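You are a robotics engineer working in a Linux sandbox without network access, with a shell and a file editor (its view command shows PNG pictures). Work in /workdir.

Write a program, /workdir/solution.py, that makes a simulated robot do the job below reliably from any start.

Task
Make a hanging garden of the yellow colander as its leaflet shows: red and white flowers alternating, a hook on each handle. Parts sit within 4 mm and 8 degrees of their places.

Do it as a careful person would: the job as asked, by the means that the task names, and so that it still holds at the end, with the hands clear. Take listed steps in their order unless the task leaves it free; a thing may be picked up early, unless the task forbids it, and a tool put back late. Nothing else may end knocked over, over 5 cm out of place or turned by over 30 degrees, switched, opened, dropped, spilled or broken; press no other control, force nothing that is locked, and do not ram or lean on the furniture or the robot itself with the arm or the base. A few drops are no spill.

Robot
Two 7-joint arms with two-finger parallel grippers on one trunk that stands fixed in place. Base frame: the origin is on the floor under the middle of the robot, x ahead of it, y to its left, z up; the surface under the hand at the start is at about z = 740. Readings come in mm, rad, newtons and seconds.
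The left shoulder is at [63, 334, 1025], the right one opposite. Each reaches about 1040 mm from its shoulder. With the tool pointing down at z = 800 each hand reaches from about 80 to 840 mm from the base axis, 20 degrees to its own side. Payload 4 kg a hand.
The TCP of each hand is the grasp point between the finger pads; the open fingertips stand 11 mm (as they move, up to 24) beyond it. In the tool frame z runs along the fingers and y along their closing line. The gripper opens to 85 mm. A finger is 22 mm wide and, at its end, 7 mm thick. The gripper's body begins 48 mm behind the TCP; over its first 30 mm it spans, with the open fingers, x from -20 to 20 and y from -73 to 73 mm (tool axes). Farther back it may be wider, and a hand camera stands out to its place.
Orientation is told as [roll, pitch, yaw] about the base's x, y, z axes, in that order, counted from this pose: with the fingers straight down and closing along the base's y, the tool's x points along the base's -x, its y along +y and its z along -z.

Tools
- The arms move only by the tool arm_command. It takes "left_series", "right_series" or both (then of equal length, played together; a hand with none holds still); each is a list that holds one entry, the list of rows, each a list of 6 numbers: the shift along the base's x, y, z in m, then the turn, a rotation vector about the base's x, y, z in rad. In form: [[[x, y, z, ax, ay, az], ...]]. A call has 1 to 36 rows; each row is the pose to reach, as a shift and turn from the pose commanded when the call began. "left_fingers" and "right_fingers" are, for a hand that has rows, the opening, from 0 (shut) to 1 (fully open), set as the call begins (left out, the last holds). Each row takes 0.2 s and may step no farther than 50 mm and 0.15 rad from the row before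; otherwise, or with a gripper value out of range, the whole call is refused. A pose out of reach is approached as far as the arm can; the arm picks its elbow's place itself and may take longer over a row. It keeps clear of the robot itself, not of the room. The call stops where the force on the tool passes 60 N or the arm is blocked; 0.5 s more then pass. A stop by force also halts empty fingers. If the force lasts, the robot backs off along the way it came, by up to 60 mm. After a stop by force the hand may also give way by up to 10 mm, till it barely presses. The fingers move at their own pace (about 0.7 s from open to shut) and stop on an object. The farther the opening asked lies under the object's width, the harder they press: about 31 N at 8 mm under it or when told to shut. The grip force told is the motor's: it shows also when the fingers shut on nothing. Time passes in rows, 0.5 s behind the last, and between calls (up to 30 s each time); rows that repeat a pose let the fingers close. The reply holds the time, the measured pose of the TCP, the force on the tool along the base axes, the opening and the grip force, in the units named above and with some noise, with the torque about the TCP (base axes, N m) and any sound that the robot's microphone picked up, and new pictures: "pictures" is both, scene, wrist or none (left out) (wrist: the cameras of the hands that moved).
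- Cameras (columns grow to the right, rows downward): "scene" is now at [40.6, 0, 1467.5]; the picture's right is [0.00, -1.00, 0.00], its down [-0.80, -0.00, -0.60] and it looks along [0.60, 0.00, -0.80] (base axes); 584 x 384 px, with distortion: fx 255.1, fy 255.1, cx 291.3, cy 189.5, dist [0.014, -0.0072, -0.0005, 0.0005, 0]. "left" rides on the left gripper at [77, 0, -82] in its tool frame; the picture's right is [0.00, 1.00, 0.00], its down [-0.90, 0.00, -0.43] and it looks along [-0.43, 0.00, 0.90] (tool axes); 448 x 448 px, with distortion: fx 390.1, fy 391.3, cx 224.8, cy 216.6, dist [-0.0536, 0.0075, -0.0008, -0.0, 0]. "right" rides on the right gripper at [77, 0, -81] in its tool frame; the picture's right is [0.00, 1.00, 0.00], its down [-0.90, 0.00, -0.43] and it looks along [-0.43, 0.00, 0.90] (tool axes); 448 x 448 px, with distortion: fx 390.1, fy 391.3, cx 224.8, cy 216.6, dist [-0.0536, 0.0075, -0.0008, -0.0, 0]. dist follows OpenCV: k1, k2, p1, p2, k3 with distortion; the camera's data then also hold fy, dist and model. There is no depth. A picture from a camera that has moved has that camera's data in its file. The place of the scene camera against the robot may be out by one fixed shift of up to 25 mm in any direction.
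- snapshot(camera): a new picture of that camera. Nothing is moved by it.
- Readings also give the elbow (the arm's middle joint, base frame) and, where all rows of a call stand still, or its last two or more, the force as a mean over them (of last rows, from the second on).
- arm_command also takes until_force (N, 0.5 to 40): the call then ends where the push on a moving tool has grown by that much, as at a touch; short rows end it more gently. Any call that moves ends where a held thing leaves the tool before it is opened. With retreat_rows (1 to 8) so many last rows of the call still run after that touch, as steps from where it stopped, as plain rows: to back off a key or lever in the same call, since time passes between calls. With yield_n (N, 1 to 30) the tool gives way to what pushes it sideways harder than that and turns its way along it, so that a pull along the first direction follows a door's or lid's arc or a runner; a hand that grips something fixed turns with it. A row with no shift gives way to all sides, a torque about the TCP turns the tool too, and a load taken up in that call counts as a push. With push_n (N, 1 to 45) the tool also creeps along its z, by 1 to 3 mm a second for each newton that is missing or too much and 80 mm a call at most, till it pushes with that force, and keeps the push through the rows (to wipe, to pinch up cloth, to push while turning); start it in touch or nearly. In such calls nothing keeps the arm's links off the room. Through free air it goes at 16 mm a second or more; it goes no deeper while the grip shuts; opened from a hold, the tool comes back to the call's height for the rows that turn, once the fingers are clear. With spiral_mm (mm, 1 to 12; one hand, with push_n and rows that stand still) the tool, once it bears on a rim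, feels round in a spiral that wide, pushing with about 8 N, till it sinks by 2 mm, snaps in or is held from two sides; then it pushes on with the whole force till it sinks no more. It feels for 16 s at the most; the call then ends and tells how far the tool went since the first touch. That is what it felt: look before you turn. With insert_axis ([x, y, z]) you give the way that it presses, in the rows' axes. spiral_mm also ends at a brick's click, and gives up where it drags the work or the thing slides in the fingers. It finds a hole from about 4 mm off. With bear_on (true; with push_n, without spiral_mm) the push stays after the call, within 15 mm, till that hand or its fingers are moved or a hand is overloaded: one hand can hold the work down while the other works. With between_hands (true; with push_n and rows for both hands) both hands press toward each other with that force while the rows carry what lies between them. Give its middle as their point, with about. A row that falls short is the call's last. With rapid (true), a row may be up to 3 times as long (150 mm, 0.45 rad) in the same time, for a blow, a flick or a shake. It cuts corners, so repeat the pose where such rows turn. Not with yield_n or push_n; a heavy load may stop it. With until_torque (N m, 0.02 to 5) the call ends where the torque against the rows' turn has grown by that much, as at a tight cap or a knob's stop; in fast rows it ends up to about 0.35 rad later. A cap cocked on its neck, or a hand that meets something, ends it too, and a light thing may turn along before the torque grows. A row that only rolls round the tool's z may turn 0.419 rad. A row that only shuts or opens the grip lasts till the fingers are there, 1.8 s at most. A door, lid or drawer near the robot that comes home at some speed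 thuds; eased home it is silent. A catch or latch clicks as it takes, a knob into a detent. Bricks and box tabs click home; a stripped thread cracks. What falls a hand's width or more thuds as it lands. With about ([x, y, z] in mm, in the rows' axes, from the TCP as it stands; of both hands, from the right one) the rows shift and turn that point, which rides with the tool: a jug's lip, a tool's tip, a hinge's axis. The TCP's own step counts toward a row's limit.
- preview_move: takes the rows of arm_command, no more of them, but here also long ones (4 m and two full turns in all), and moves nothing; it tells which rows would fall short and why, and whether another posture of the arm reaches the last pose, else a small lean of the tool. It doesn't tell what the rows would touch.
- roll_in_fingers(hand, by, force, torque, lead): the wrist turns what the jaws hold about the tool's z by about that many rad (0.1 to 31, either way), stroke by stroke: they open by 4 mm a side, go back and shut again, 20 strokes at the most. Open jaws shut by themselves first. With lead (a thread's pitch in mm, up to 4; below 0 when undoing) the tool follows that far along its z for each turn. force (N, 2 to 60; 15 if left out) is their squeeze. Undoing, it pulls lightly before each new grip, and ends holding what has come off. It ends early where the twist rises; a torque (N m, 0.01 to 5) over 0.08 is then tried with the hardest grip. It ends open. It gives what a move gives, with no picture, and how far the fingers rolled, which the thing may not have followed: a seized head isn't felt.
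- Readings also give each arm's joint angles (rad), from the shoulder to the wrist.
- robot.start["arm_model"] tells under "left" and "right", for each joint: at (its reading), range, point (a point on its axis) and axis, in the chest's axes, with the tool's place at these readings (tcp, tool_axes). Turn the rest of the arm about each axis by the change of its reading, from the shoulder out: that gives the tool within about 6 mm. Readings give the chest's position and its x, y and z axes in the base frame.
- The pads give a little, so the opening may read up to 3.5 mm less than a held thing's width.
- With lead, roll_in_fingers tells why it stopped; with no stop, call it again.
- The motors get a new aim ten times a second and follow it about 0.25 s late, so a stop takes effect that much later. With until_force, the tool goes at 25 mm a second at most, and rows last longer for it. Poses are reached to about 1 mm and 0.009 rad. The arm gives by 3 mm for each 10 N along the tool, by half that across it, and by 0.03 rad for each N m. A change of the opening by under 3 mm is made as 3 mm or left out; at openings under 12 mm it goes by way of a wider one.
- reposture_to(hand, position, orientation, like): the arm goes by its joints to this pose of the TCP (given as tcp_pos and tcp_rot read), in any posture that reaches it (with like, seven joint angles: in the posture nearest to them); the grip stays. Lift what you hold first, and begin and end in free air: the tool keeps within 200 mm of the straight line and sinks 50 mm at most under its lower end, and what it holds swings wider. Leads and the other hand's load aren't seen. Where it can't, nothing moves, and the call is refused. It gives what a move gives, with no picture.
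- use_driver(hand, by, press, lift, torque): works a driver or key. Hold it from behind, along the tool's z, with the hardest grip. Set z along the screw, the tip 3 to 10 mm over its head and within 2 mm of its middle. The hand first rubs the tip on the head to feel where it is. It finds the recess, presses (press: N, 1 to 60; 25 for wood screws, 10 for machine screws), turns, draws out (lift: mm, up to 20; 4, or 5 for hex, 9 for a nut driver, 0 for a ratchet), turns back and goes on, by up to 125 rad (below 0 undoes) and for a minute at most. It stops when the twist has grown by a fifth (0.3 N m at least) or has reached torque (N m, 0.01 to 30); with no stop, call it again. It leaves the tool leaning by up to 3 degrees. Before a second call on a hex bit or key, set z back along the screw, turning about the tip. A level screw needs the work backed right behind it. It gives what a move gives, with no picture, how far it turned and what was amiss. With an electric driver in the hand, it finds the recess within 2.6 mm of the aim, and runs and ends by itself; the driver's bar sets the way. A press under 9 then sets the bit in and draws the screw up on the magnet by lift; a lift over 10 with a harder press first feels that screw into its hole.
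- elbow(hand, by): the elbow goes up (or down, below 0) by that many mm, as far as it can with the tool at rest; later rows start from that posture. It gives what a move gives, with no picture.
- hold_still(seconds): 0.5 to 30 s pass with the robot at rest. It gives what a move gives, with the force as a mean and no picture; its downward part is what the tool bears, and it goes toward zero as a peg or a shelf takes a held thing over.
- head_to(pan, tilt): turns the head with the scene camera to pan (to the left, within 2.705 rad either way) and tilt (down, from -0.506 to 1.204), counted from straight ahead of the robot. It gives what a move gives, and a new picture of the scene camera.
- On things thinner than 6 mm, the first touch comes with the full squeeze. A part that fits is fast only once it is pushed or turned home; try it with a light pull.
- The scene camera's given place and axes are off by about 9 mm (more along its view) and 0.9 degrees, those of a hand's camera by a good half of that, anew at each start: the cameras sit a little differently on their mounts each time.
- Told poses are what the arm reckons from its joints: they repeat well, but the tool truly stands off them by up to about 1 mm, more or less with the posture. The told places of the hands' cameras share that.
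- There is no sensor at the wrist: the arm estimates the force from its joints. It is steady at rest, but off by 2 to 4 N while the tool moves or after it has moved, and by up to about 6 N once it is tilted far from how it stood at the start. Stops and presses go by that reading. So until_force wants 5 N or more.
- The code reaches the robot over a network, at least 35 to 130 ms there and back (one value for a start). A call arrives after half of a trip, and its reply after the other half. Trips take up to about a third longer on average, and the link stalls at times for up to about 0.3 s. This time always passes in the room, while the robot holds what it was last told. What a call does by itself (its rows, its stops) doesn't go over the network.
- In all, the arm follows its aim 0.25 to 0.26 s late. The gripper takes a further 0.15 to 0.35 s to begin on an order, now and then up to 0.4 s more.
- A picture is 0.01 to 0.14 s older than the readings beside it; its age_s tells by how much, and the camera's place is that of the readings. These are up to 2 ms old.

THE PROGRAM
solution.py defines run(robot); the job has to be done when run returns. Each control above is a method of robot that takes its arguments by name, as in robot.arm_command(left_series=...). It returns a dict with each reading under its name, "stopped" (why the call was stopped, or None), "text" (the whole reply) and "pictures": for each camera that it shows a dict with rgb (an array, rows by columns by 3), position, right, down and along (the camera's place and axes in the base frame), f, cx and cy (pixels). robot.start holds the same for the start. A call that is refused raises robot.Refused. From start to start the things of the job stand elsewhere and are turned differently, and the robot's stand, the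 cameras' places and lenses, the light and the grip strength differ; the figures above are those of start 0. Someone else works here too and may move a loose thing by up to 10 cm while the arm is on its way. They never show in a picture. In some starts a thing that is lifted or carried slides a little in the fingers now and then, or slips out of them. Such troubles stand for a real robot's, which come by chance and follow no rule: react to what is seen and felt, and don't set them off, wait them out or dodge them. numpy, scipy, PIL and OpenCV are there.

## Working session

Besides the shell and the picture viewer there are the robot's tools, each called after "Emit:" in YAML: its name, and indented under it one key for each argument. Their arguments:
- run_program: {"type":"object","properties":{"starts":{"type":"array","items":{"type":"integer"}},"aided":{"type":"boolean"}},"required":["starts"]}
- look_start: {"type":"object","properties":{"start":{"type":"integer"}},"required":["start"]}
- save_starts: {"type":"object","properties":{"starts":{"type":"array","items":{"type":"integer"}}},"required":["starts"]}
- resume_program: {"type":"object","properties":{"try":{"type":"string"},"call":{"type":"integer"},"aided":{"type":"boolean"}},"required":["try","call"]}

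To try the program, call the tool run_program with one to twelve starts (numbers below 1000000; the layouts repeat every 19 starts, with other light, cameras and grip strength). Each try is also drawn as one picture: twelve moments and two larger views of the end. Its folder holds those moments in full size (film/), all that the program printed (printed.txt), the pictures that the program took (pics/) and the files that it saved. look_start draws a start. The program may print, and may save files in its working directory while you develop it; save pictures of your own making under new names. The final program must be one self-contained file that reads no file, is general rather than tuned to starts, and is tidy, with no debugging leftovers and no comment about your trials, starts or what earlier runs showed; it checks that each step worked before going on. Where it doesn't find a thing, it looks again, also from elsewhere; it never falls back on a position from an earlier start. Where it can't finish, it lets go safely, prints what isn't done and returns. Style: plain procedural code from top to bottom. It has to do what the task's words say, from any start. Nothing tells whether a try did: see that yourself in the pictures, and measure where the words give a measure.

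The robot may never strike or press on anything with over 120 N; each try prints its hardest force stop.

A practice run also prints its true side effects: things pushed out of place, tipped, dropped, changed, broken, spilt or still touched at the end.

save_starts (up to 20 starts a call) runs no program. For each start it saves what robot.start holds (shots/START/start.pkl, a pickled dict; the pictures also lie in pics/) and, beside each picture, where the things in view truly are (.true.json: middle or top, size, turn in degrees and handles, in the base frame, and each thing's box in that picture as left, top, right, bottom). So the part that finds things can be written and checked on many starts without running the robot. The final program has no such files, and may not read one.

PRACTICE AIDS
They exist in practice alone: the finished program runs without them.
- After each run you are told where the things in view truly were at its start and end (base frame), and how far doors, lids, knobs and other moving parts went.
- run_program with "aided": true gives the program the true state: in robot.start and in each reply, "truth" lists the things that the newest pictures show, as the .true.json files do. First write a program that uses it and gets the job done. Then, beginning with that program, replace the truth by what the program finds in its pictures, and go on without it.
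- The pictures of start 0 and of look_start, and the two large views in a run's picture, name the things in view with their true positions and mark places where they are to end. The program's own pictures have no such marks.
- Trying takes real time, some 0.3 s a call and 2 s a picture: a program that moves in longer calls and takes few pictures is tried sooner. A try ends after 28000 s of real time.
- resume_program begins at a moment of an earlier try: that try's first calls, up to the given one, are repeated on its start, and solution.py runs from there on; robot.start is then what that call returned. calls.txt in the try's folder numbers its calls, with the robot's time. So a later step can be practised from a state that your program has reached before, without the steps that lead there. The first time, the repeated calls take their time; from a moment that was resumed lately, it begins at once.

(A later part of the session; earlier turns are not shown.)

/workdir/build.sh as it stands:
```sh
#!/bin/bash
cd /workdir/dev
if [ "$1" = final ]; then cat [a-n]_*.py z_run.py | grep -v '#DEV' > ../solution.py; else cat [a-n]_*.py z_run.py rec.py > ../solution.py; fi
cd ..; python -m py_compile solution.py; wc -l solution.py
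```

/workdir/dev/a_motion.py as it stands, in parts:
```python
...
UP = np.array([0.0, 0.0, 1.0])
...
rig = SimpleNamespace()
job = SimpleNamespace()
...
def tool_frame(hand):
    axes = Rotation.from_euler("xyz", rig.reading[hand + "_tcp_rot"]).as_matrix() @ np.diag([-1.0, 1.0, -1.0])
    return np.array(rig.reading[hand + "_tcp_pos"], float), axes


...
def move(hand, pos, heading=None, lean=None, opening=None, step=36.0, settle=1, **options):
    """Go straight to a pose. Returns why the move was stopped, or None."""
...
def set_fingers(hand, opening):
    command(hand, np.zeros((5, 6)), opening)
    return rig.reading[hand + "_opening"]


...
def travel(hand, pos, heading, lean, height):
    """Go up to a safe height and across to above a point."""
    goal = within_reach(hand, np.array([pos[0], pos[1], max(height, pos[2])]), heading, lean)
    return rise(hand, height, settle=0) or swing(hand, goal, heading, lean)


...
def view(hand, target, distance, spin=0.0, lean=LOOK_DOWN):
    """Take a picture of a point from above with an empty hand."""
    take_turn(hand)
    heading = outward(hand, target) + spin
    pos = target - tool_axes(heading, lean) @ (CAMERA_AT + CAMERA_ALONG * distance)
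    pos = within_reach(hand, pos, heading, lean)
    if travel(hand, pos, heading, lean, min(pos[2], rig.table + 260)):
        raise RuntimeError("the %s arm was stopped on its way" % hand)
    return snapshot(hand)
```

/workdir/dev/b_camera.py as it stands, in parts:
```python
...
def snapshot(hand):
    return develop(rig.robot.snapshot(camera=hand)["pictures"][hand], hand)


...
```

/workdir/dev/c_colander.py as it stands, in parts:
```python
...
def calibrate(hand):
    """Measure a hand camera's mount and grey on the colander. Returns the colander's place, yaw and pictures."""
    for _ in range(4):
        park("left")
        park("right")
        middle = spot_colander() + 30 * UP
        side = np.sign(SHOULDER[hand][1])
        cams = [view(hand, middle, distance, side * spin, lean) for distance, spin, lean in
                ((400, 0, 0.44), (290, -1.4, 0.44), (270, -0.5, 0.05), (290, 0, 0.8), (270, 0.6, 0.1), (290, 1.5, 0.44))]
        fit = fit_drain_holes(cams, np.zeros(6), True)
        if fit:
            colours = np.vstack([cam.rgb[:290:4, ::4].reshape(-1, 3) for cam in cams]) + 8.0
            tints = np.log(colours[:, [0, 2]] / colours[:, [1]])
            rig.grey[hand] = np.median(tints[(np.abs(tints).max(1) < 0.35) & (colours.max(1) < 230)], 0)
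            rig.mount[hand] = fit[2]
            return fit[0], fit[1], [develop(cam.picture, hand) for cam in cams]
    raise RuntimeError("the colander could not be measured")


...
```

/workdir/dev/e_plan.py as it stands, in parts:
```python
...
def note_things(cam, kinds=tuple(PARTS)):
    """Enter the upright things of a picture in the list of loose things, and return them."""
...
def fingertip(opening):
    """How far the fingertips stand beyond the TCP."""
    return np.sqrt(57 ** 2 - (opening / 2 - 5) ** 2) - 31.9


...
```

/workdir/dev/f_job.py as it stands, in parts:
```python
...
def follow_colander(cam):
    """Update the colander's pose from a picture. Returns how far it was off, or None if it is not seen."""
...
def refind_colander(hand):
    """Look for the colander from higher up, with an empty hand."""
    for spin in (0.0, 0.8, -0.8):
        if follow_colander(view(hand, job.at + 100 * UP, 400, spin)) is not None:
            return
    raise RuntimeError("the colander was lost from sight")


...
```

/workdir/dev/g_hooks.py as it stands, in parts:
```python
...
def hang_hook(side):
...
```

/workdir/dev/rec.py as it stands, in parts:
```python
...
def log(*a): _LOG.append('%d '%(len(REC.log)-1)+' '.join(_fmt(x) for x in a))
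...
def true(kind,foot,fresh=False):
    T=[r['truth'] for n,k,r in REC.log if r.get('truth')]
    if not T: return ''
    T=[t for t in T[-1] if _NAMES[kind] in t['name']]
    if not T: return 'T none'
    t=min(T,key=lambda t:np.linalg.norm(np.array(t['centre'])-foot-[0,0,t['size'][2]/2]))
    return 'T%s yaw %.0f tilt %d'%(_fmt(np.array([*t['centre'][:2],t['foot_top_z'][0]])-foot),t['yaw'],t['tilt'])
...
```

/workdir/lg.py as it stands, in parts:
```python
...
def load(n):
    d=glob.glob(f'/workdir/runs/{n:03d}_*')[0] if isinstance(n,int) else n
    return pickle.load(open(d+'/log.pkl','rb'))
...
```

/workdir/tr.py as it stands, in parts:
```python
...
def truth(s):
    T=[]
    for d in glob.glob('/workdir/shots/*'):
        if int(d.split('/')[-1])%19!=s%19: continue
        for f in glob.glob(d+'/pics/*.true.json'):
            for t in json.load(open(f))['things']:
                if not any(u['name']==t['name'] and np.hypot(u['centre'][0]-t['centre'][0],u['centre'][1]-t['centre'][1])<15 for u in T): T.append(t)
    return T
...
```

```bash
cd /workdir; cat dev/f_job.py dev/g_hooks.py dev/z_run.py dev/rec.py; cat ld.py lg.py tr.py
```

```text
# ---------------------------------------------------------------- following the colander

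def garden_edges():
    """What is seen of the garden from above, in the frame of the disc."""
    kinds = [kind for kind, _ in job.done]
    curves = [ring(121, 129, count=96).reshape(4, 24, 3)]
    for hole in range(6):
        filling = [kind for kind, k in job.done if k == hole]
        rims = PARTS["pot"].outline + PARTS["pot"].seat * UP if filling else ring(24.5, 130.5)[None]
        curves.append(rims[:1 if len(filling) > 1 else 2] + HOLES[hole])
    top = [kind for kind in ("disc", "cup", "stopper") if kind in kinds][-1]
    curves.append(PARTS[top].outline[top == "disc":][:2] + PARTS[top].seat * UP)
    return np.vstack(curves)


def follow_colander(cam):
    """Update the colander's pose from a picture. Returns how far it was off, or None if it is not seen."""
    if ("disc", None) in job.done:
        curves, yaw = garden_edges(), job.yaw + job.skew
        shifts = lattice(np.arange(-112, 113, 4), np.arange(-112, 113, 4), [0])
        scores = agreement(cam, standing(curves[:, ::2], shifts + (*job.at[:2], yaw), rig.table), 2.5)
        start = shifts[np.argmax(scores * (1 + 0.3 * (np.abs(shifts).max(1) < 6)))] + (*job.at[:2], yaw)
        pose, score = fit_edges([cam], lambda p: standing(curves, p, rig.table), start, [1.5, 1.5, 0.02], 1.5)
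        place, yaw = pose, pose[2] - job.skew
        log('  garden', pose[:2] - job.at[:2], np.degrees(yaw - job.yaw), score)  #DEV
        if score < 0.12:
            return None
    else:
        fit = fit_drain_holes([cam], rig.mount[cam.hand], False)
        log('  drain', fit and (fit[0] - job.at, np.degrees(wrap(fit[1] - job.yaw, np.pi / 3))))  #DEV
        if fit is None:
            return None
        place, yaw = fit[0], job.yaw + wrap(fit[1] - job.yaw, np.pi / 3)
    off = apart(place, job.at)
    job.at, job.yaw = np.array([*place[:2], rig.table]), yaw
    return off


def refind_colander(hand):
    """Look for the colander from higher up, with an empty hand."""
    for spin in (0.0, 0.8, -0.8):
        if follow_colander(view(hand, job.at + 100 * UP, 400, spin)) is not None:
            return
    raise RuntimeError("the colander was lost from sight")


# ---------------------------------------------------------------- taking a part and setting it down

def nearest(things, point, limit):
    return min((thing for thing in things if apart(thing.at, point) < limit),
               key=lambda thing: apart(thing.at, point), default=None)


def pick(thing, plan):
    """Grip a standing thing and lift it. Returns its pose in the tool's frame, or None."""
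    shape, hand, attitude = PARTS[thing.kind], plan.hand, (plan.heading, plan.lean)
    width, opened, shut = shape.jaws
    take_turn(hand)
    set_fingers(hand, opened)
    high = grip_point(shape, thing.at, *attitude) + (190 if thing.kind == "disc" else 135 - shape.low) * UP
    if cross(hand, high, *attitude) or move(hand, within_reach(hand, high, *attitude), *attitude):
        raise RuntimeError("the %s arm was stopped on its way" % hand)
    if thing.at[2] < rig.table + 5:
        job.loose = [other for other in job.loose if other is not thing]
        seen = nearest([other for other in note_things(snapshot(hand)) if other.kind == thing.kind], thing.at, 10)
        log('  seen', seen and (seen.at - thing.at, seen.score))  #DEV
        if seen is None:
            note_things(view(hand, thing.at, 450))
            return None
        thing = seen
        if clearance(obstacles(thing), hand, grip_point(shape, thing.at, *attitude), *attitude, opened) < 4 < plan.take_merit - 8:
            return None
    if move(hand, grip_point(shape, thing.at, *attitude) + (shape.height - shape.low + 14) * UP, *attitude, until_force=10):
        return None
    freedoms = [shift((1.2, 0, 0)), shift((0, 1.2, 0))] + [twist(0.03 * UP)] * (shape.period > 0)
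    place, axes, score = fit_pose(snapshot(hand), shape.outline, thing.at, turn(thing.yaw), thing.at, freedoms, 1.0)
    log('  close', place - thing.at, score, true(thing.kind, place))  #DEV
    if score < 0.6 * shape.least:
        return None
    goal = grip_point(shape, place, *attitude)
    move(hand, goal + (shape.height - shape.low + 6) * UP, *attitude)
    move(hand, goal, *attitude, step=10, until_force=8)
    if tool_frame(hand)[0][2] > goal[2] + 3:
        log('  stopped early', tool_frame(hand)[0] - goal, rig.reading["stopped"])  #DEV
        return None
    held = set_fingers(hand, shut)
    log('  grip', held, rig.reading[hand + "_gripper_force"], tool_frame(hand)[0] - goal)  #DEV
    if not max(width - 7, shut - 1) < held < width + 6:
        set_fingers(hand, opened)
        return None
    job.loose = [other for other in job.loose if other is not thing]
    pos, tool = tool_frame(hand)
    load = SimpleNamespace(kind=thing.kind, hand=hand, foot=(place - pos) @ tool * (1, 0, 1), axes=tool.T @ axes, width=held)
    look_at_load(SimpleNamespace(**vars(load)), snapshot(hand))  #DEV
    stopped = move(hand, pos + 50 * UP, step=15, settle=0)
    if stopped:
        log('  lift stopped', stopped, true(thing.kind, place, True))  #DEV
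        return None
    return load


def look_at_load(load, cam):
    """Measure how the thing sits in the fingers. False if it is not there."""
    shape, (pos, tool) = PARTS[load.kind], tool_frame(load.hand)
    foot, axes = pos + tool @ load.foot, tool @ load.axes
    freedoms = [shift(2 * tool[:, 0]), shift(0.6 * tool[:, 1]), shift(2 * tool[:, 2]), twist(0.05 * tool[:, 1])]
    place, axes, score = fit_pose(cam, shape.outline, foot, axes, foot + axes[:, 2] * shape.height,
                                  freedoms + [twist(0.03 * axes[:, 2])] * (shape.period > 0), 1.2)
    log('  load', (place - foot) @ tool, np.degrees(Rotation.from_matrix(tool.T @ axes @ load.axes.T).as_rotvec()), score, rig.reading[load.hand + "_opening"], true(load.kind, foot))  #DEV
    return True


def set_down(load, heading, seat_at):
    """Carry the load to its seat, lower it till it bears and let go. False if it was lost on the way."""
    shape, hand = PARTS[load.kind], load.hand
    for attempt in range(6):
        lean = np.arctan2(load.axes[0, 2], -load.axes[2, 2])
        if load.kind == "disc":
            heading += wrap(job.yaw - bearing(tool_axes(heading, lean) @ load.axes[:, 0]), np.pi / 3)
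        offset = tool_axes(heading, lean) @ load.foot
        goal = seat_at() - offset
        if attempt == 0:
            stopped = cross(hand, goal, heading, lean, shape.radius, -offset[2])
        else:
            stopped = move(hand, within_reach(hand, np.append(goal[:2], tool_frame(hand)[0][2]), heading, lean), heading, lean)
        if stopped:
            log('  carry stopped', stopped, true(load.kind, tool_frame(hand)[0], True))  #DEV
            return False
        cam = snapshot(hand)
        if not look_at_load(load, cam):
            return False
        if follow_colander(cam) is None and apart(seat_at(), job.at) < 100:
            refind_colander(OTHER[hand])
        if apart(seat_at() - offset, goal) < 6:
            break
    goal = seat_at() - offset
    entry = {"pad": 30, "cup": 62, "pot": 41, "red": 50, "white": 50}.get(load.kind, 10) + 10
    move_exactly(hand, goal + entry * UP, heading, lean, step=20)
    look_at_load(load, snapshot(hand))  #DEV
    move(hand, goal - 1.5 * UP, heading, lean, step=8, until_force=8)
    log('  down', tool_frame(hand)[0] - goal, rig.reading["stopped"], rig.reading[hand + "_contact_force"])  #DEV
    set_fingers(hand, shape.jaws[0] + 12 + 10 * (shape.radius == 25 and shape.height > 90))
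    move(hand, within_reach(hand, goal + 80 * UP, heading, lean), step=20)
    return True


def seated(kind, hole, cam):
    """The thing at a seat as a picture shows it, and whether it sits well."""
    shape = PARTS[kind]
    follow_colander(cam)
    seat = seat_of(kind, hole)
    rough = nearest(find_upright(kind, cam, seat[2]), seat, 25) if shape.period and kind != "disc" else None
    freedoms = [shift((1.5, 0, 0)), shift((0, 1.5, 0)), shift(2 * UP)] + [twist(0.03 * UP)] * (shape.period > 0)
    place, axes, score = fit_pose(cam, shape.outline, rough.at if rough else seat, turn(rough.yaw if rough else job.yaw), seat, freedoms, 1.2)
    log('  seated', place - seat, np.degrees(wrap(bearing(axes[:, 0]) - job.yaw, np.pi / 3)), score, true(kind, seat))  #DEV
    if kind == "disc":
        job.skew = wrap(bearing(axes[:, 0]) - job.yaw, np.pi / 3)
    return True


def clear_the_way(thing, seat, hole):
    """Set aside the loose part that most hinders taking a thing. False if that does not help."""
    def gain(other):
        loose, job.loose = job.loose, [one for one in job.loose if one is not other]
        plan = plan_transfer(thing, seat, hole)
        job.loose = loose
        return plan.take_merit if plan else -np.inf

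    near = [other for other in job.loose if 0 < apart(other.at, thing.at) < 190 and PARTS[other.kind].radius < 50]
    blocker = max(near, key=gain, default=None)
    if blocker is None or gain(blocker) < 14:
        return False
    spot = free_spot(blocker.at)
    plan = plan_transfer(blocker, spot, -1)
    log('aside', blocker.kind, spot, plan)  #DEV
    load = plan and pick(blocker, plan)
    if load and set_down(load, plan.put_heading, lambda: spot):
        note_things(view(plan.hand, spot, 350))
    return plan is not None


def put_in(kind, hole=None):
    """Bring one part of a kind to its seat."""
    for _ in range(8):
        if not any(thing.kind == kind for thing in job.loose):
            for hand in sorted(SHOULDER, key=lambda hand: hand not in rig.out):
                if not any(thing.kind == kind for thing in job.loose):
                    survey(hand)
        seat = seat_of(kind, hole)
        plans = [(plan_transfer(thing, seat, hole), thing) for thing in job.loose if thing.kind == kind]
        plans = [(plan, thing) for plan, thing in plans if plan]
        if not plans:
            break
        plan, thing = max(plans, key=lambda pair: pair[0].merit + 10 * (pair[0].hand in rig.out))
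        log(kind, hole, thing.at[:2], plan.hand, np.degrees([plan.heading, plan.put_heading]).round(), plan.lean, plan.take_merit, plan.merit, rig.reading["time_s"])  #DEV
        if plan.take_merit < 10 and clear_the_way(thing, seat, hole):
            continue
        load = pick(thing, plan)
        if load and set_down(load, plan.put_heading, lambda: seat_of(kind, hole)):
            if seated(kind, hole, snapshot(plan.hand)):
                job.done.append((kind, hole))
                return
    raise RuntimeError("the %s could not be put in" % kind)

# ---------------------------------------------------------------- the hooks

def hook_edges():
    """Both edges of a hook's wire, top half first: from the top loop's centre, with x toward its tip."""
    angles = np.linspace(-0.1, np.pi + 0.73, 21)
    halves = []
    for radius in (12.0, 8.0):
        arc = radius * np.c_[np.cos(angles), 0 * angles, np.sin(angles)]
        halves.append(np.vstack([arc, arc[-1] + np.outer(np.arange(1, 6) / 5, (7.45, 0, -8.33))]))
    return np.array(halves + [-half - 30 * UP for half in halves])


def read_block(hand):
    """Look at the block from the side. Returns it and its hooks, each with its loop's centre and its tip's yaw."""
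    block = next(thing for thing in job.loose if thing.kind == "block")
    side = wrap(block.yaw + np.pi / 2 - outward(hand, block.at), np.pi)
    cam = view(hand, block.at + 35 * UP, 270, side, 1.0)
    block = nearest(note_things(cam, ["block"]), block.at, 30)
    hooks = []
    for along in (32.5, -32.5):
        loop = block.at + along * level(block.yaw) + 45 * UP
        fits = [fit_pose(cam, hook_edges()[:2], loop, turn(yaw), loop - 35 * UP,
                         [shift(0.5 * level(yaw)), twist(0.025 * level(yaw))], 0.6) + (yaw,)
                for yaw in (block.yaw, block.yaw + np.pi)]
        log('  slot', [(f[0] - loop, f[2]) for f in fits], block.score, true('hook', loop))  #DEV
        score, yaw = max((fit[2], fit[3]) for fit in fits)
        if score > 0.2:
            hooks.append(SimpleNamespace(at=loop, yaw=yaw))
    return block, hooks


def hook_grip(loop, heading, lean):
    """Where the TCP goes to pinch the top of a hook's loop."""
    return loop - tool_axes(heading, lean)[:, 2] * (3.5 + fingertip(4))


def handle_at(side):
    return job.at + 136.6 * level(job.yaw + side * np.pi) + 126 * UP


def plan_hook(block, hook, side):
    """The hand and attitude to take a hook with. The hand's camera is on the side of the tip, or opposite."""
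    plans, points = [], obstacles(block)
    beside_bar = points[np.linalg.norm((points - handle_at(side))[:, :2], axis=1) > 14]
    for hand, flip, lean in [(hand, flip, lean) for hand in SHOULDER for flip in (0, np.pi) for lean in (-0.25, 0, 0.15, 0.3, 0.45, 0.6)]:
        take = best_attitude(hand, lambda h, t: hook_grip(hook.at, h, t), [(hook.yaw + flip, lean)], points, 25, 35)
        put = best_attitude(hand, lambda h, t: hook_grip(handle_at(side) + 3 * UP, h, t),
                            [(job.yaw + side * np.pi + np.pi + flip, lean)], beside_bar, 16, 50)
        if take[1] is not None and put[1] is not None:
            plans.append(SimpleNamespace(merit=take[0] + put[0] - 8 * abs(lean - 0.1), hand=hand, flip=flip, lean=lean, parts=(take[0], put[0])))
    return max(plans, key=lambda plan: plan.merit, default=None)


def show_hook(hand, flip, lean):
    """Hold the hook up before the other hand's camera."""
    side = np.sign(SHOULDER[hand][1])
    loop = np.array([500.0, side * 120, rig.table + 290])
    pos = hook_grip(loop, 0.0, lean)
    if cross(hand, pos, 0.0, lean, 15, 70):
        return None
    other, attitude = OTHER[hand], (side * np.pi / 2, 1.3)
    rig.out.add(other)
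    swing(other, loop - 20 * UP - tool_axes(*attitude) @ (CAMERA_AT + CAMERA_ALONG * 200), *attitude)
    cam = snapshot(other)
    tool = tool_frame(hand)[1]
    loop = tool_frame(hand)[0] + tool[:, 2] * (3.5 + fingertip(4))
    place, axes, score = fit_pose(cam, hook_edges()[1:], loop, turn(flip), loop + 8 * UP,
                                  [shift((1.5, 0, 0)), shift(1.5 * UP), twist((0, 0.06, 0))], 1.0)
    log('  shown', place - loop, np.degrees(Rotation.from_matrix(axes @ turn(-flip)).as_rotvec()), score, true('hook', loop))  #DEV
    park(other)


def hang_hook(side):
    block, hooks = read_block("right")
    plans = [(plan_hook(block, hook, side), hook) for hook in hooks]
    plan, hook = max([pair for pair in plans if pair[0]], key=lambda pair: pair[0].merit)
    log('hook', side, plan)  #DEV
    hand, heading, lean = plan.hand, hook.yaw + plan.flip, plan.lean
    goal = hook_grip(hook.at, heading, lean)
    take_turn(hand)
    set_fingers(hand, 25)
    cross(hand, goal, heading, lean)
    move_exactly(hand, goal + 35 * UP, heading, lean)
    place, axes, score = fit_pose(snapshot(hand), PARTS["block"].outline, block.at, turn(block.yaw), hook.at,
                                  [shift((1, 0, 0)), shift((0, 1, 0)), twist(0.01 * UP)], 1.0)
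    log('  block', place - block.at, np.degrees(wrap(bearing(axes[:, 0]) - block.yaw)), score)  #DEV
    goal = goal + place + axes @ turn(-block.yaw) @ (hook.at - block.at) - hook.at
    move_exactly(hand, goal + 15 * UP, heading, lean)
    move(hand, goal, heading, lean, step=5, until_force=8)
    log('  grip', set_fingers(hand, 0), tool_frame(hand)[0] - goal)  #DEV
    snapshot(hand)  #DEV
    log('  lift', move(hand, goal + 35 * UP, step=8))  #DEV
    show_hook(hand, plan.flip, lean)
    out = level(job.yaw + side * np.pi)
    heading = job.yaw + side * np.pi + np.pi + plan.flip
    log('  carry', cross(hand, hook_grip(handle_at(side) + 22 * out, heading, lean), heading, lean, 15, 70))  #DEV
    cam = snapshot(hand)
    follow_colander(cam)
    before = handle_at(side)
    place, axes, score = fit_pose(cam, np.vstack([handle_edges()[6 * side:][:6], ring(121, 129, count=96).reshape(4, 24, 3)]), job.at, turn(job.yaw), before,
                                  [shift((1, 0, 0)), shift((0, 1, 0)), twist(0.01 * UP)], 1.0)
    bar = place + axes @ turn(-job.yaw) @ (before - job.at)
    log('  handle', bar - before, score)  #DEV
    move_exactly(hand, hook_grip(bar + 22 * out + 50 * UP, heading, lean), heading, lean)
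    snapshot(hand)  #DEV
    move_exactly(hand, hook_grip(bar + 22 * out + 28 * UP, heading, lean), heading, lean, step=10)
    for outside, above in ((13.2, 17.8), (3.9, 7.3), (0, 2.5)):
        stopped = move(hand, hook_grip(bar + outside * out + above * UP, heading, lean), heading, lean, step=4, until_force=6)
        log('  in', stopped, rig.reading[hand + "_contact_force"])  #DEV
    set_fingers(hand, 16)
    move(hand, within_reach(hand, tool_frame(hand)[0] + 50 * UP, heading, lean), step=12)
    set_fingers(hand, 85)
    snapshot(hand)  #DEV
    for spin in (1, -1):  #DEV
        spin = wrap(bearing(out) + spin * 2.0 - outward(hand, bar))  #DEV
        if abs(spin) < 2.2:  #DEV
            view(hand, bar, 260, spin, 0.9)  #DEV
            log('  hung', true('hook', bar - 49.25 * UP + 3 * UP), true('colander', job.at))  #DEV
            break  #DEV

# ---------------------------------------------------------------- the job

def run(robot):
    rig.robot, rig.reading, rig.out = robot, robot.start, {"left", "right"}
    rig.table = 740.0
    rig.mount = {hand: np.zeros(6) for hand in SHOULDER}
    rig.grey = {hand: np.zeros(2) for hand in SHOULDER}
    job.loose, job.done, job.skew = [], [], 0.0
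    try:
        measure_colander()
        take_stock()
        for kind in ("pad", "disc", "cup"):
            put_in(kind)
        holes = sorted(range(6), key=lambda hole: -apart(seat_of("pot", hole), SHOULDER["right"]))
        for hole in holes:
            put_in("pot", hole)
        for hole in holes:
            put_in(("red", "white")[hole % 2], hole)
        put_in("stopper")
        for side in (0, 1):
            hang_hook(side)
    except RuntimeError as trouble:
        print("Not done:", trouble)
    park("left")
    park("right")


# ---- development recorder
import pickle as _pk, traceback as _tb, copy as _cp
_LOG=[]
def _fmt(v):
    if isinstance(v,(float,np.floating)): return '%.2f'%v
    if isinstance(v,np.ndarray): return '['+' '.join('%.1f'%x for x in v.ravel())+']'
    if isinstance(v,(list,tuple)): return '('+', '.join(_fmt(x) for x in v)+')'
    if isinstance(v,SimpleNamespace): return _fmt([(k,x) for k,x in vars(v).items()])
    return str(v)
def log(*a): _LOG.append('%d '%(len(REC.log)-1)+' '.join(_fmt(x) for x in a))
_NAMES={'pad':'drain pad','disc':'cork','cup':'watering cup','pot':'little clay pot','stopper':'stopper','red':'red fl','white':'white fl','hook':'steel hook','colander':'colander'}
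def true(kind,foot,fresh=False):
    T=[r['truth'] for n,k,r in REC.log if r.get('truth')]
    if not T: return ''
    T=[t for t in T[-1] if _NAMES[kind] in t['name']]
    if not T: return 'T none'
    t=min(T,key=lambda t:np.linalg.norm(np.array(t['centre'])-foot-[0,0,t['size'][2]/2]))
    return 'T%s yaw %.0f tilt %d'%(_fmt(np.array([*t['centre'][:2],t['foot_top_z'][0]])-foot),t['yaw'],t['tilt'])
class _Rec:
    def __init__(s,robot):
        s._r=robot; s.start=robot.start; s.Refused=robot.Refused; s.log=[('start',{},robot.start)]; s.states={}
    def __getattr__(s,n):
        f=getattr(s._r,n)
        def g(**k):
            r=f(**k); s.log.append((n,k,r))
            if r.get('stopped') and not k.get('until_force'): log('STOP',n,r['stopped'])
            if n=='snapshot': s.states[len(s.log)-1]=_cp.deepcopy(({a:b for a,b in vars(job).items() if a not in('leaflet','clutter')},{a:b for a,b in vars(rig).items() if a not in ('robot','reading')}))
            return r
        return g
_run=run
def run(robot):
    global REC
    REC=_Rec(robot)
    try: _run(REC)
    except Exception: print(_tb.format_exc()[-700:])
    finally:
        _pk.dump(REC.log,open('log.pkl','wb')); open('log.txt','w').write('\n'.join(_LOG)+'\n')
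        _pk.dump((REC.states,vars(job)),open('states.pkl','wb'))
import sys,glob
from lg import *
np.set_printoptions(precision=2,suppress=True,linewidth=200)
for f in sorted(glob.glob('/workdir/dev/[a-n]_*.py')): exec(compile(open(f).read(),f,'exec'))
rig.table=740.
log=lambda *a:None
rig.mount={};rig.grey={}
def grey_of(P):
    im=np.vstack([p['rgb'][:290:4,::4].reshape(-1,3) for p in P]).astype(float)+8
    uv=np.log(im[:,[0,2]]/im[:,[1]]); return np.median(uv[(np.abs(uv).max(1)<0.35)&(im.max(1)<230)],0)
_D=None
def cams_of(s,h):
    global _D
    if _D is None: _D=pickle.load(open('/workdir/cache.pkl','rb'))
    if h not in _D[s]: return []
    d=_D[s][h]; rig.mount[h]=d['mount']; rig.grey[h]=grey_of(d['P'][:6])
    return [develop(p,h) for p in d['P']]
STARTS=[95,96,97,98,99,100,101,102,103,104,105,106,107,108,109,110,130,112,113,134]
def draw(im,cam,curves,col=(0,255,255),k=1):
    for q in project(cam,curves).reshape(-1,2): cv2.circle(im,tuple(int(round((v+.5)*k-.5)) for v in q),1,col,-1)
def big(cam,k=1): return cv2.resize(cam.rgb[:,:,::-1].copy(),None,fx=k,fy=k,interpolation=cv2.INTER_CUBIC)
import pickle,glob,numpy as np,cv2
from mont import montage
def load(n):
    d=glob.glob(f'/workdir/runs/{n:03d}_*')[0] if isinstance(n,int) else n
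    return pickle.load(open(d+'/log.pkl','rb'))
def pics(log):
    return [(i,c,p,r) for i,(n,k,r) in enumerate(log) for c,p in r.get('pictures',{}).items()]
def bgr(p): return p['rgb'][:,:,::-1].copy()
import json,glob,numpy as np
def truth(s):
    T=[]
    for d in glob.glob('/workdir/shots/*'):
        if int(d.split('/')[-1])%19!=s%19: continue
        for f in glob.glob(d+'/pics/*.true.json'):
            for t in json.load(open(f))['things']:
                if not any(u['name']==t['name'] and np.hypot(u['centre'][0]-t['centre'][0],u['centre'][1]-t['centre'][1])<15 for u in T): T.append(t)
    return T
if __name__=='__main__':
    names={}
    for s in range(19):
        T=truth(s)
        for t in T: names.setdefault(t['name'],[]).append(t['centre']+[t['yaw']])
        g=lambda n:[(int(t['centre'][0]),int(t['centre'][1])) for t in T if n in t['name']]
        print(s,len(T),'col',g('colander'),'disc',g('cork'),'pad',g('pad'),'cup',g('clay watering'),'st',g('stopper'),'hk',g('hook'),'lf',g('leaf'),len(g('pot'))-1,len(g('flower')))
    for n,v in names.items(): v=np.array(v); print(n,len(v),v.min(0),v.max(0))
```

```bash
cd /workdir; ls runs | tail -30; ls runs/014_start2 runs/014_start2/film | head -40; ls v | tail -20; cat mont.py; python - <<'E'
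from tr import *
for t in truth(0): print({k:v for k,v in t.items() if k not in ('box',)})
E
```

```text
005_start0
006_start0
007_start0
008_start0
010_start16
010_start21
011_start100
011_start101
011_start102
011_start103
011_start104
011_start95
011_start96
011_start97
011_start98
011_start99
012_start111
012_start115
013_start105
013_start106
013_start107
013_start108
013_start109
013_start110
013_start112
013_start113
013_start130
013_start134
014_start0
014_start2
runs/014_start2:
calls.txt
film
film.png
log.pkl
log.txt
pics
printed.txt
solution.py
states.pkl

runs/014_start2/film:
00_0s.png
01_45s.png
02_72s.png
03_112s.png
04_161s.png
05_228s.png
06_289s.png
07_407s.png
08_567s.png
09_740s.png
10_822s.png
11_920s.png
a.png
b.png
c.png
sv.png
sv1.png
import sys,cv2,numpy as np
def montage(ims,cols,scale=1,labels=None):
    ims=[cv2.resize(i,None,fx=scale,fy=scale,interpolation=cv2.INTER_CUBIC if scale>1 else cv2.INTER_AREA) if scale!=1 else i.copy() for i in ims]
    h=max(i.shape[0] for i in ims);w=max(i.shape[1] for i in ims)
    rows=(len(ims)+cols-1)//cols
    M=np.zeros((rows*h,cols*w,3),np.uint8)
    for k,i in enumerate(ims):
        if labels: cv2.putText(i,str(labels[k]),(4,16),0,0.55,(0,255,255),2)
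        M[k//cols*h:k//cols*h+i.shape[0],k%cols*w:k%cols*w+i.shape[1]]=i
    return M
if __name__=='__main__':
    out=sys.argv[1];cols=int(sys.argv[2]);sc=float(sys.argv[3]);fs=sys.argv[4:]
    cv2.imwrite(out,montage([cv2.imread(f) for f in fs],cols,sc,[f.split('/')[-1][:-4] for f in fs]))
{'name': 'yellow colander', 'centre': [560.0, 19.0, 805.0], 'size': [286.0, 243.0, 131.0], 'yaw': -88.0, 'tilt': 0, 'foot_top_z': [740.0, 871.0]}
{'name': 'blue cup stopper', 'centre': [830.0, 306.0, 756.0], 'size': [46.0, 46.0, 33.0], 'yaw': 171.0, 'tilt': 0, 'foot_top_z': [740.0, 773.0]}
{'name': 'cork pot disc', 'centre': [450.0, 331.0, 751.0], 'size': [229.0, 229.0, 22.0], 'yaw': 163.0, 'tilt': 0, 'foot_top_z': [740.0, 762.0]}
{'name': 'clay watering cup', 'centre': [900.0, 300.0, 780.0], 'size': [50.0, 48.0, 80.0], 'yaw': 84.0, 'tilt': 0, 'foot_top_z': [740.0, 820.0]}
{'name': 'round drain pad', 'centre': [749.0, 377.0, 750.0], 'size': [54.0, 54.0, 20.0], 'yaw': -85.0, 'tilt': 0, 'foot_top_z': [740.0, 760.0]}
{'name': 'white flower plug', 'centre': [687.0, -425.0, 788.0], 'size': [48.0, 48.0, 96.0], 'yaw': -122.0, 'tilt': 0, 'foot_top_z': [740.0, 836.0]}
{'name': 'red flower plug', 'centre': [356.0, -322.0, 788.0], 'size': [48.0, 48.0, 96.0], 'yaw': -10.0, 'tilt': 0, 'foot_top_z': [740.0, 836.0]}
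{'name': 'little clay pot', 'centre': [471.0, -536.0, 767.0], 'size': [56.0, 53.0, 54.0], 'yaw': -153.0, 'tilt': 0, 'foot_top_z': [740.0, 794.0]}
{'name': 'white flower plug', 'centre': [493.0, -325.0, 788.0], 'size': [48.0, 48.0, 96.0], 'yaw': -171.0, 'tilt': 0, 'foot_top_z': [740.0, 836.0]}
{'name': 'little clay pot', 'centre': [586.0, -457.0, 767.0], 'size': [56.0, 53.0, 54.0], 'yaw': 167.0, 'tilt': 0, 'foot_top_z': [740.0, 794.0]}
{'name': 'red flower plug', 'centre': [524.0, -229.0, 788.0], 'size': [48.0, 48.0, 96.0], 'yaw': -61.0, 'tilt': 0, 'foot_top_z': [740.0, 836.0]}
{'name': 'little clay pot', 'centre': [601.0, -273.0, 767.0], 'size': [56.0, 53.0, 54.0], 'yaw': -90.0, 'tilt': 0, 'foot_top_z': [740.0, 794.0]}
{'name': 'large steel hook', 'centre': [748.0, -278.0, 770.0], 'size': [24.0, 4.0, 54.0], 'yaw': -72.0, 'tilt': 3, 'foot_top_z': [743.0, 797.0]}
{'name': 'little clay pot', 'centre': [628.0, -188.0, 767.0], 'size': [56.0, 53.0, 54.0], 'yaw': 120.0, 'tilt': 0, 'foot_top_z': [740.0, 794.0]}
{'name': 'red flower plug', 'centre': [747.0, -12.0, 788.0], 'size': [48.0, 48.0, 96.0], 'yaw': 85.0, 'tilt': 0, 'foot_top_z': [740.0, 836.0]}
{'name': 'little clay pot', 'centre': [574.0, -369.0, 767.0], 'size': [56.0, 53.0, 54.0], 'yaw': 85.0, 'tilt': 0, 'foot_top_z': [740.0, 794.0]}
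```

View /workdir/runs/014_start2/film.png

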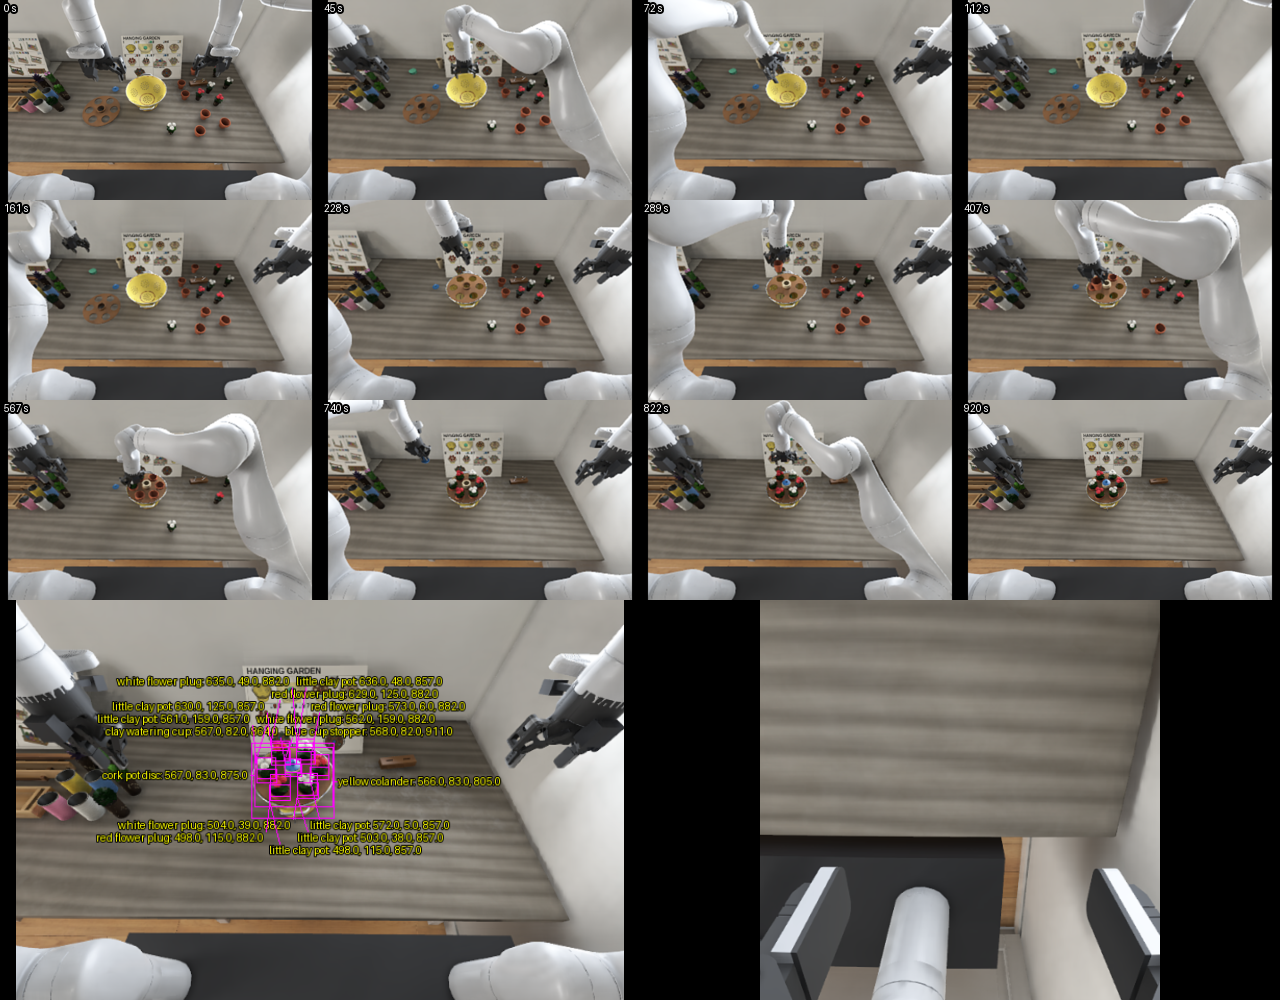

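```bash
cd /workdir; cat runs/014_start2/printed.txt | head -30; python - <<'E'
from lg import *
L=load('runs/014_start2')
for i,(n,k,r) in enumerate(L):
    if r.get('truth'): last=r['truth']
print(last[0].keys())
print(L[-1][2].keys())
E
```

```text
dict_keys(['name', 'centre', 'size', 'yaw', 'tilt', 'foot_top_z'])
dict_keys(['stopped', 'text', 'time_s', 'left_tcp_pos', 'left_tcp_rot', 'left_contact_force', 'left_moment', 'left_opening', 'left_gripper_force', 'left_joint angles', 'left_elbow', 'right_tcp_pos', 'right_tcp_rot', 'right_contact_force', 'right_moment', 'right_opening', 'right_gripper_force', 'right_joint angles', 'right_elbow', 'chest position', 'chest axes', 'head pan, tilt', 'truth', 'pictures'])
```

```bash
cd /workdir; python - <<'E'
from tr import *
for s in range(19):
    T=truth(s)
    c=[t for t in T if 'colander' in t['name']][0]
    print(s,c['centre'][:2],c['yaw'],[(t['centre'][:2],t['yaw']) for t in T if 'hook' in t['name']], set(t['name'] for t in T if not any(k in t['name'] for k in('colander','hook','pot','flower','cup','pad'))))
E
grep -n "left the tool\|stopped" runs/014_start0/log.txt | head; python - <<'E'
from lg import *
for d in ('runs/014_start0','runs/007_start0'):
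    L=load(d)
    for i,(n,k,r) in enumerate(L):
        if r.get('stopped') and 'left' in r['stopped']: print(d,i,r['time_s'],r['stopped'],r['text'][-300:].replace('\n',' | '))
E
```

```text
0 [560.0, 19.0] -88.0 [([748.0, -278.0], -72.0)] set()
1 [546.0, 30.0] -81.0 [([756.0, -294.0], -92.0)] set()
2 [566.0, 83.0] 4.0 [([731.0, -251.0], -81.0)] set()
3 [584.0, 60.0] -90.0 [([766.0, -207.0], -98.0)] set()
4 [503.0, 137.0] -179.0 [([758.0, -135.0], -95.0)] set()
5 [421.0, -19.0] -3.0 [([756.0, -259.0], -86.0)] set()
6 [481.0, 99.0] 115.0 [([733.0, -232.0], -80.0)] set()
7 [547.0, 54.0] -93.0 [([731.0, -266.0], -104.0)] set()
8 [565.0, 90.0] -92.0 [([733.0, -220.0], -103.0)] set()
9 [510.0, -134.0] 165.0 [([734.0, -361.0], -94.0)] set()
10 [525.0, -62.0] -180.0 [([734.0, -283.0], -103.0)] set()
11 [473.0, 114.0] 175.0 [([696.0, -123.0], -82.0)] set()
12 [544.0, -33.0] -90.0 [([759.0, -408.0], -92.0)] set()
13 [588.0, -21.0] -77.0 [([762.0, -318.0], -90.0)] set()
14 [547.0, 21.0] 157.0 [([769.0, -281.0], -96.0)] set()
15 [528.0, -10.0] -178.0 [([783.0, -319.0], -93.0)] set()
16 [506.0, 252.0] -8.0 [([831.0, -120.0], -66.0)] set()
17 [439.0, -29.0] 178.0 [([763.0, -307.0], -101.0)] set()
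18 [625.0, -26.0] -174.0 [([744.0, -274.0], -85.0)] set()
11:89   down [0.4 -0.2 -0.5] stopped in row 7 (left hand): the held thing left the tool; the commanded pose is now the measured one (2.90, -0.60, 1.50)
178:441 STOP arm_command stopped in row 4 (left hand): the held thing left the tool; the commanded pose is now the measured one
179:441   lift stopped stopped in row 4 (left hand): the held thing left the tool; the commanded pose is now the measured one T[1.5 -6.3 1.2] yaw 161 tilt 0
runs/014_start0 89 180.8 stopped in row 7 (left hand): the held thing left the tool; the commanded pose is now the measured one 4.0] | left joints allow a turn about the tool's z of: [4.014, -4.014] | chest position: [-0.2, 0.0, 1024.8] | chest axes: [[1.0, 0.0, 0.0], [0.0, 1.0, 0.0], [0.0, 0.0, 1.0]] | head pan, tilt: [0.0, 0.949] | stopped in row 7 (left hand): the held thing left the tool; the commanded pose is now the measured one
runs/014_start0 441 736.1 stopped in row 4 (left hand): the held thing left the tool; the commanded pose is now the measured one 4.0] | left joints allow a turn about the tool's z of: [3.316, -3.316] | chest position: [-0.2, 0.0, 1024.8] | chest axes: [[1.0, 0.0, 0.0], [0.0, 1.0, 0.0], [0.0, 0.0, 1.0]] | head pan, tilt: [0.0, 0.949] | stopped in row 4 (left hand): the held thing left the tool; the commanded pose is now the measured one
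runs/007_start0 47 70.1 stopped in row 10 (left hand): the force on the tool changed by as much as was asked; the commanded pose now lies on the row's line, as far along as the tool got , -3.316] | chest position: [-0.2, 0.0, 1024.8] | chest axes: [[1.0, 0.0, 0.0], [0.0, 1.0, 0.0], [0.0, 0.0, 1.0]] | head pan, tilt: [0.0, 0.929] | stopped in row 10 (left hand): the force on the tool changed by as much as was asked; the commanded pose now lies on the row's line, as far along as the tool got
runs/007_start0 72 103.9 stopped in row 12 (left hand): the force on the tool changed by as much as was asked; the commanded pose now lies on the row's line, as far along as the tool got , -4.014] | chest position: [-0.2, 0.0, 1024.8] | chest axes: [[1.0, 0.0, 0.0], [0.0, 1.0, 0.0], [0.0, 0.0, 1.0]] | head pan, tilt: [0.0, 0.929] | stopped in row 12 (left hand): the force on the tool changed by as much as was asked; the commanded pose now lies on the row's line, as far along as the tool got
runs/007_start0 183 238.6 stopped in row 6 (right hand): the held thing left the tool; the commanded pose is now the measured one 0] | right joints allow a turn about the tool's z of: [4.363, -4.014] | chest position: [-0.2, 0.0, 1024.8] | chest axes: [[1.0, 0.0, 0.0], [0.0, 1.0, 0.0], [0.0, 0.0, 1.0]] | head pan, tilt: [0.0, 0.929] | stopped in row 6 (right hand): the held thing left the tool; the commanded pose is now the measured one
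```

```bash
cd /workdir; python - <<'E'
import re
p='dev/a_motion.py'; s=open(p).read()
s=s.replace('''    if travel(hand, pos, heading, lean, min(pos[2], rig.table + 260)):
''','''    if travel(hand, pos, heading, lean, rig.table + 270) or (pos[2] < rig.table + 270 and move(hand, pos, heading, lean)):
''')
open(p,'w').write(s)
p='dev/g_hooks.py'; s=open(p).read()
s=s.replace('''def hang_hook(side):
    block, hooks''','''def hang_hook(side):
    set_fingers("right", 85)
    refind_colander("right")
    log('  colander', true('colander', job.at), np.degrees(job.yaw))  #DEV
    block, hooks''')
s=s.replace('''    follow_colander(cam)
    before''','''    before''')
s=s.replace('''    log('  handle', bar - before, score)  #DEV
''','''    log('  handle', bar - before, score, true('hook', tool_frame(hand)[0] + tool_frame(hand)[1][:, 2] * (3.5 + fingertip(4)) - 42 * UP))  #DEV
    bar = before
''')
s=s.replace('''    plan, hook = max([pair for pair in plans if pair[0]], key=lambda pair: pair[0].merit)
''','''    if not any(pair[0] for pair in plans):
        raise RuntimeError("no hook can be reached")
    plan, hook = max([pair for pair in plans if pair[0]], key=lambda pair: pair[0].merit)
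''')
open(p,'w').write(s)
p='dev/f_job.py'; s=open(p).read()
s=s.replace('''    raise RuntimeError("the %s could not be put in" % kind)''','''    print("skipped", kind, hole)  #DEV
    return  #DEV
    raise RuntimeError("the %s could not be put in" % kind)''')
s=s.replace('''    for _ in range(8):
        if not any(thing''','''    for _ in range(4):
        if not any(thing''')
s=s.replace('''        log('  lift stopped', stopped, true(thing.kind, place, True))  #DEV
''','''        snapshot(hand)  #DEV
        log('  lift stopped', stopped[:60], tool_frame(hand)[0] - pos, true(thing.kind, place, True))  #DEV
        set_fingers(hand, 85)
        job.loose = [other for other in job.loose if other is not thing]
        note_things(view(hand, place, 400))
        log('  after', true(thing.kind, place, True))  #DEV
''')
s=s.replace('''            log('  carry stopped', stopped, true(load.kind, tool_frame(hand)[0], True))  #DEV
''','''            snapshot(hand)  #DEV
            log('  carry stopped', stopped, tool_frame(hand)[0], true(load.kind, tool_frame(hand)[0], True))  #DEV
''')
open(p,'w').write(s)
E
./build.sh
```

```text
1128 solution.py
```

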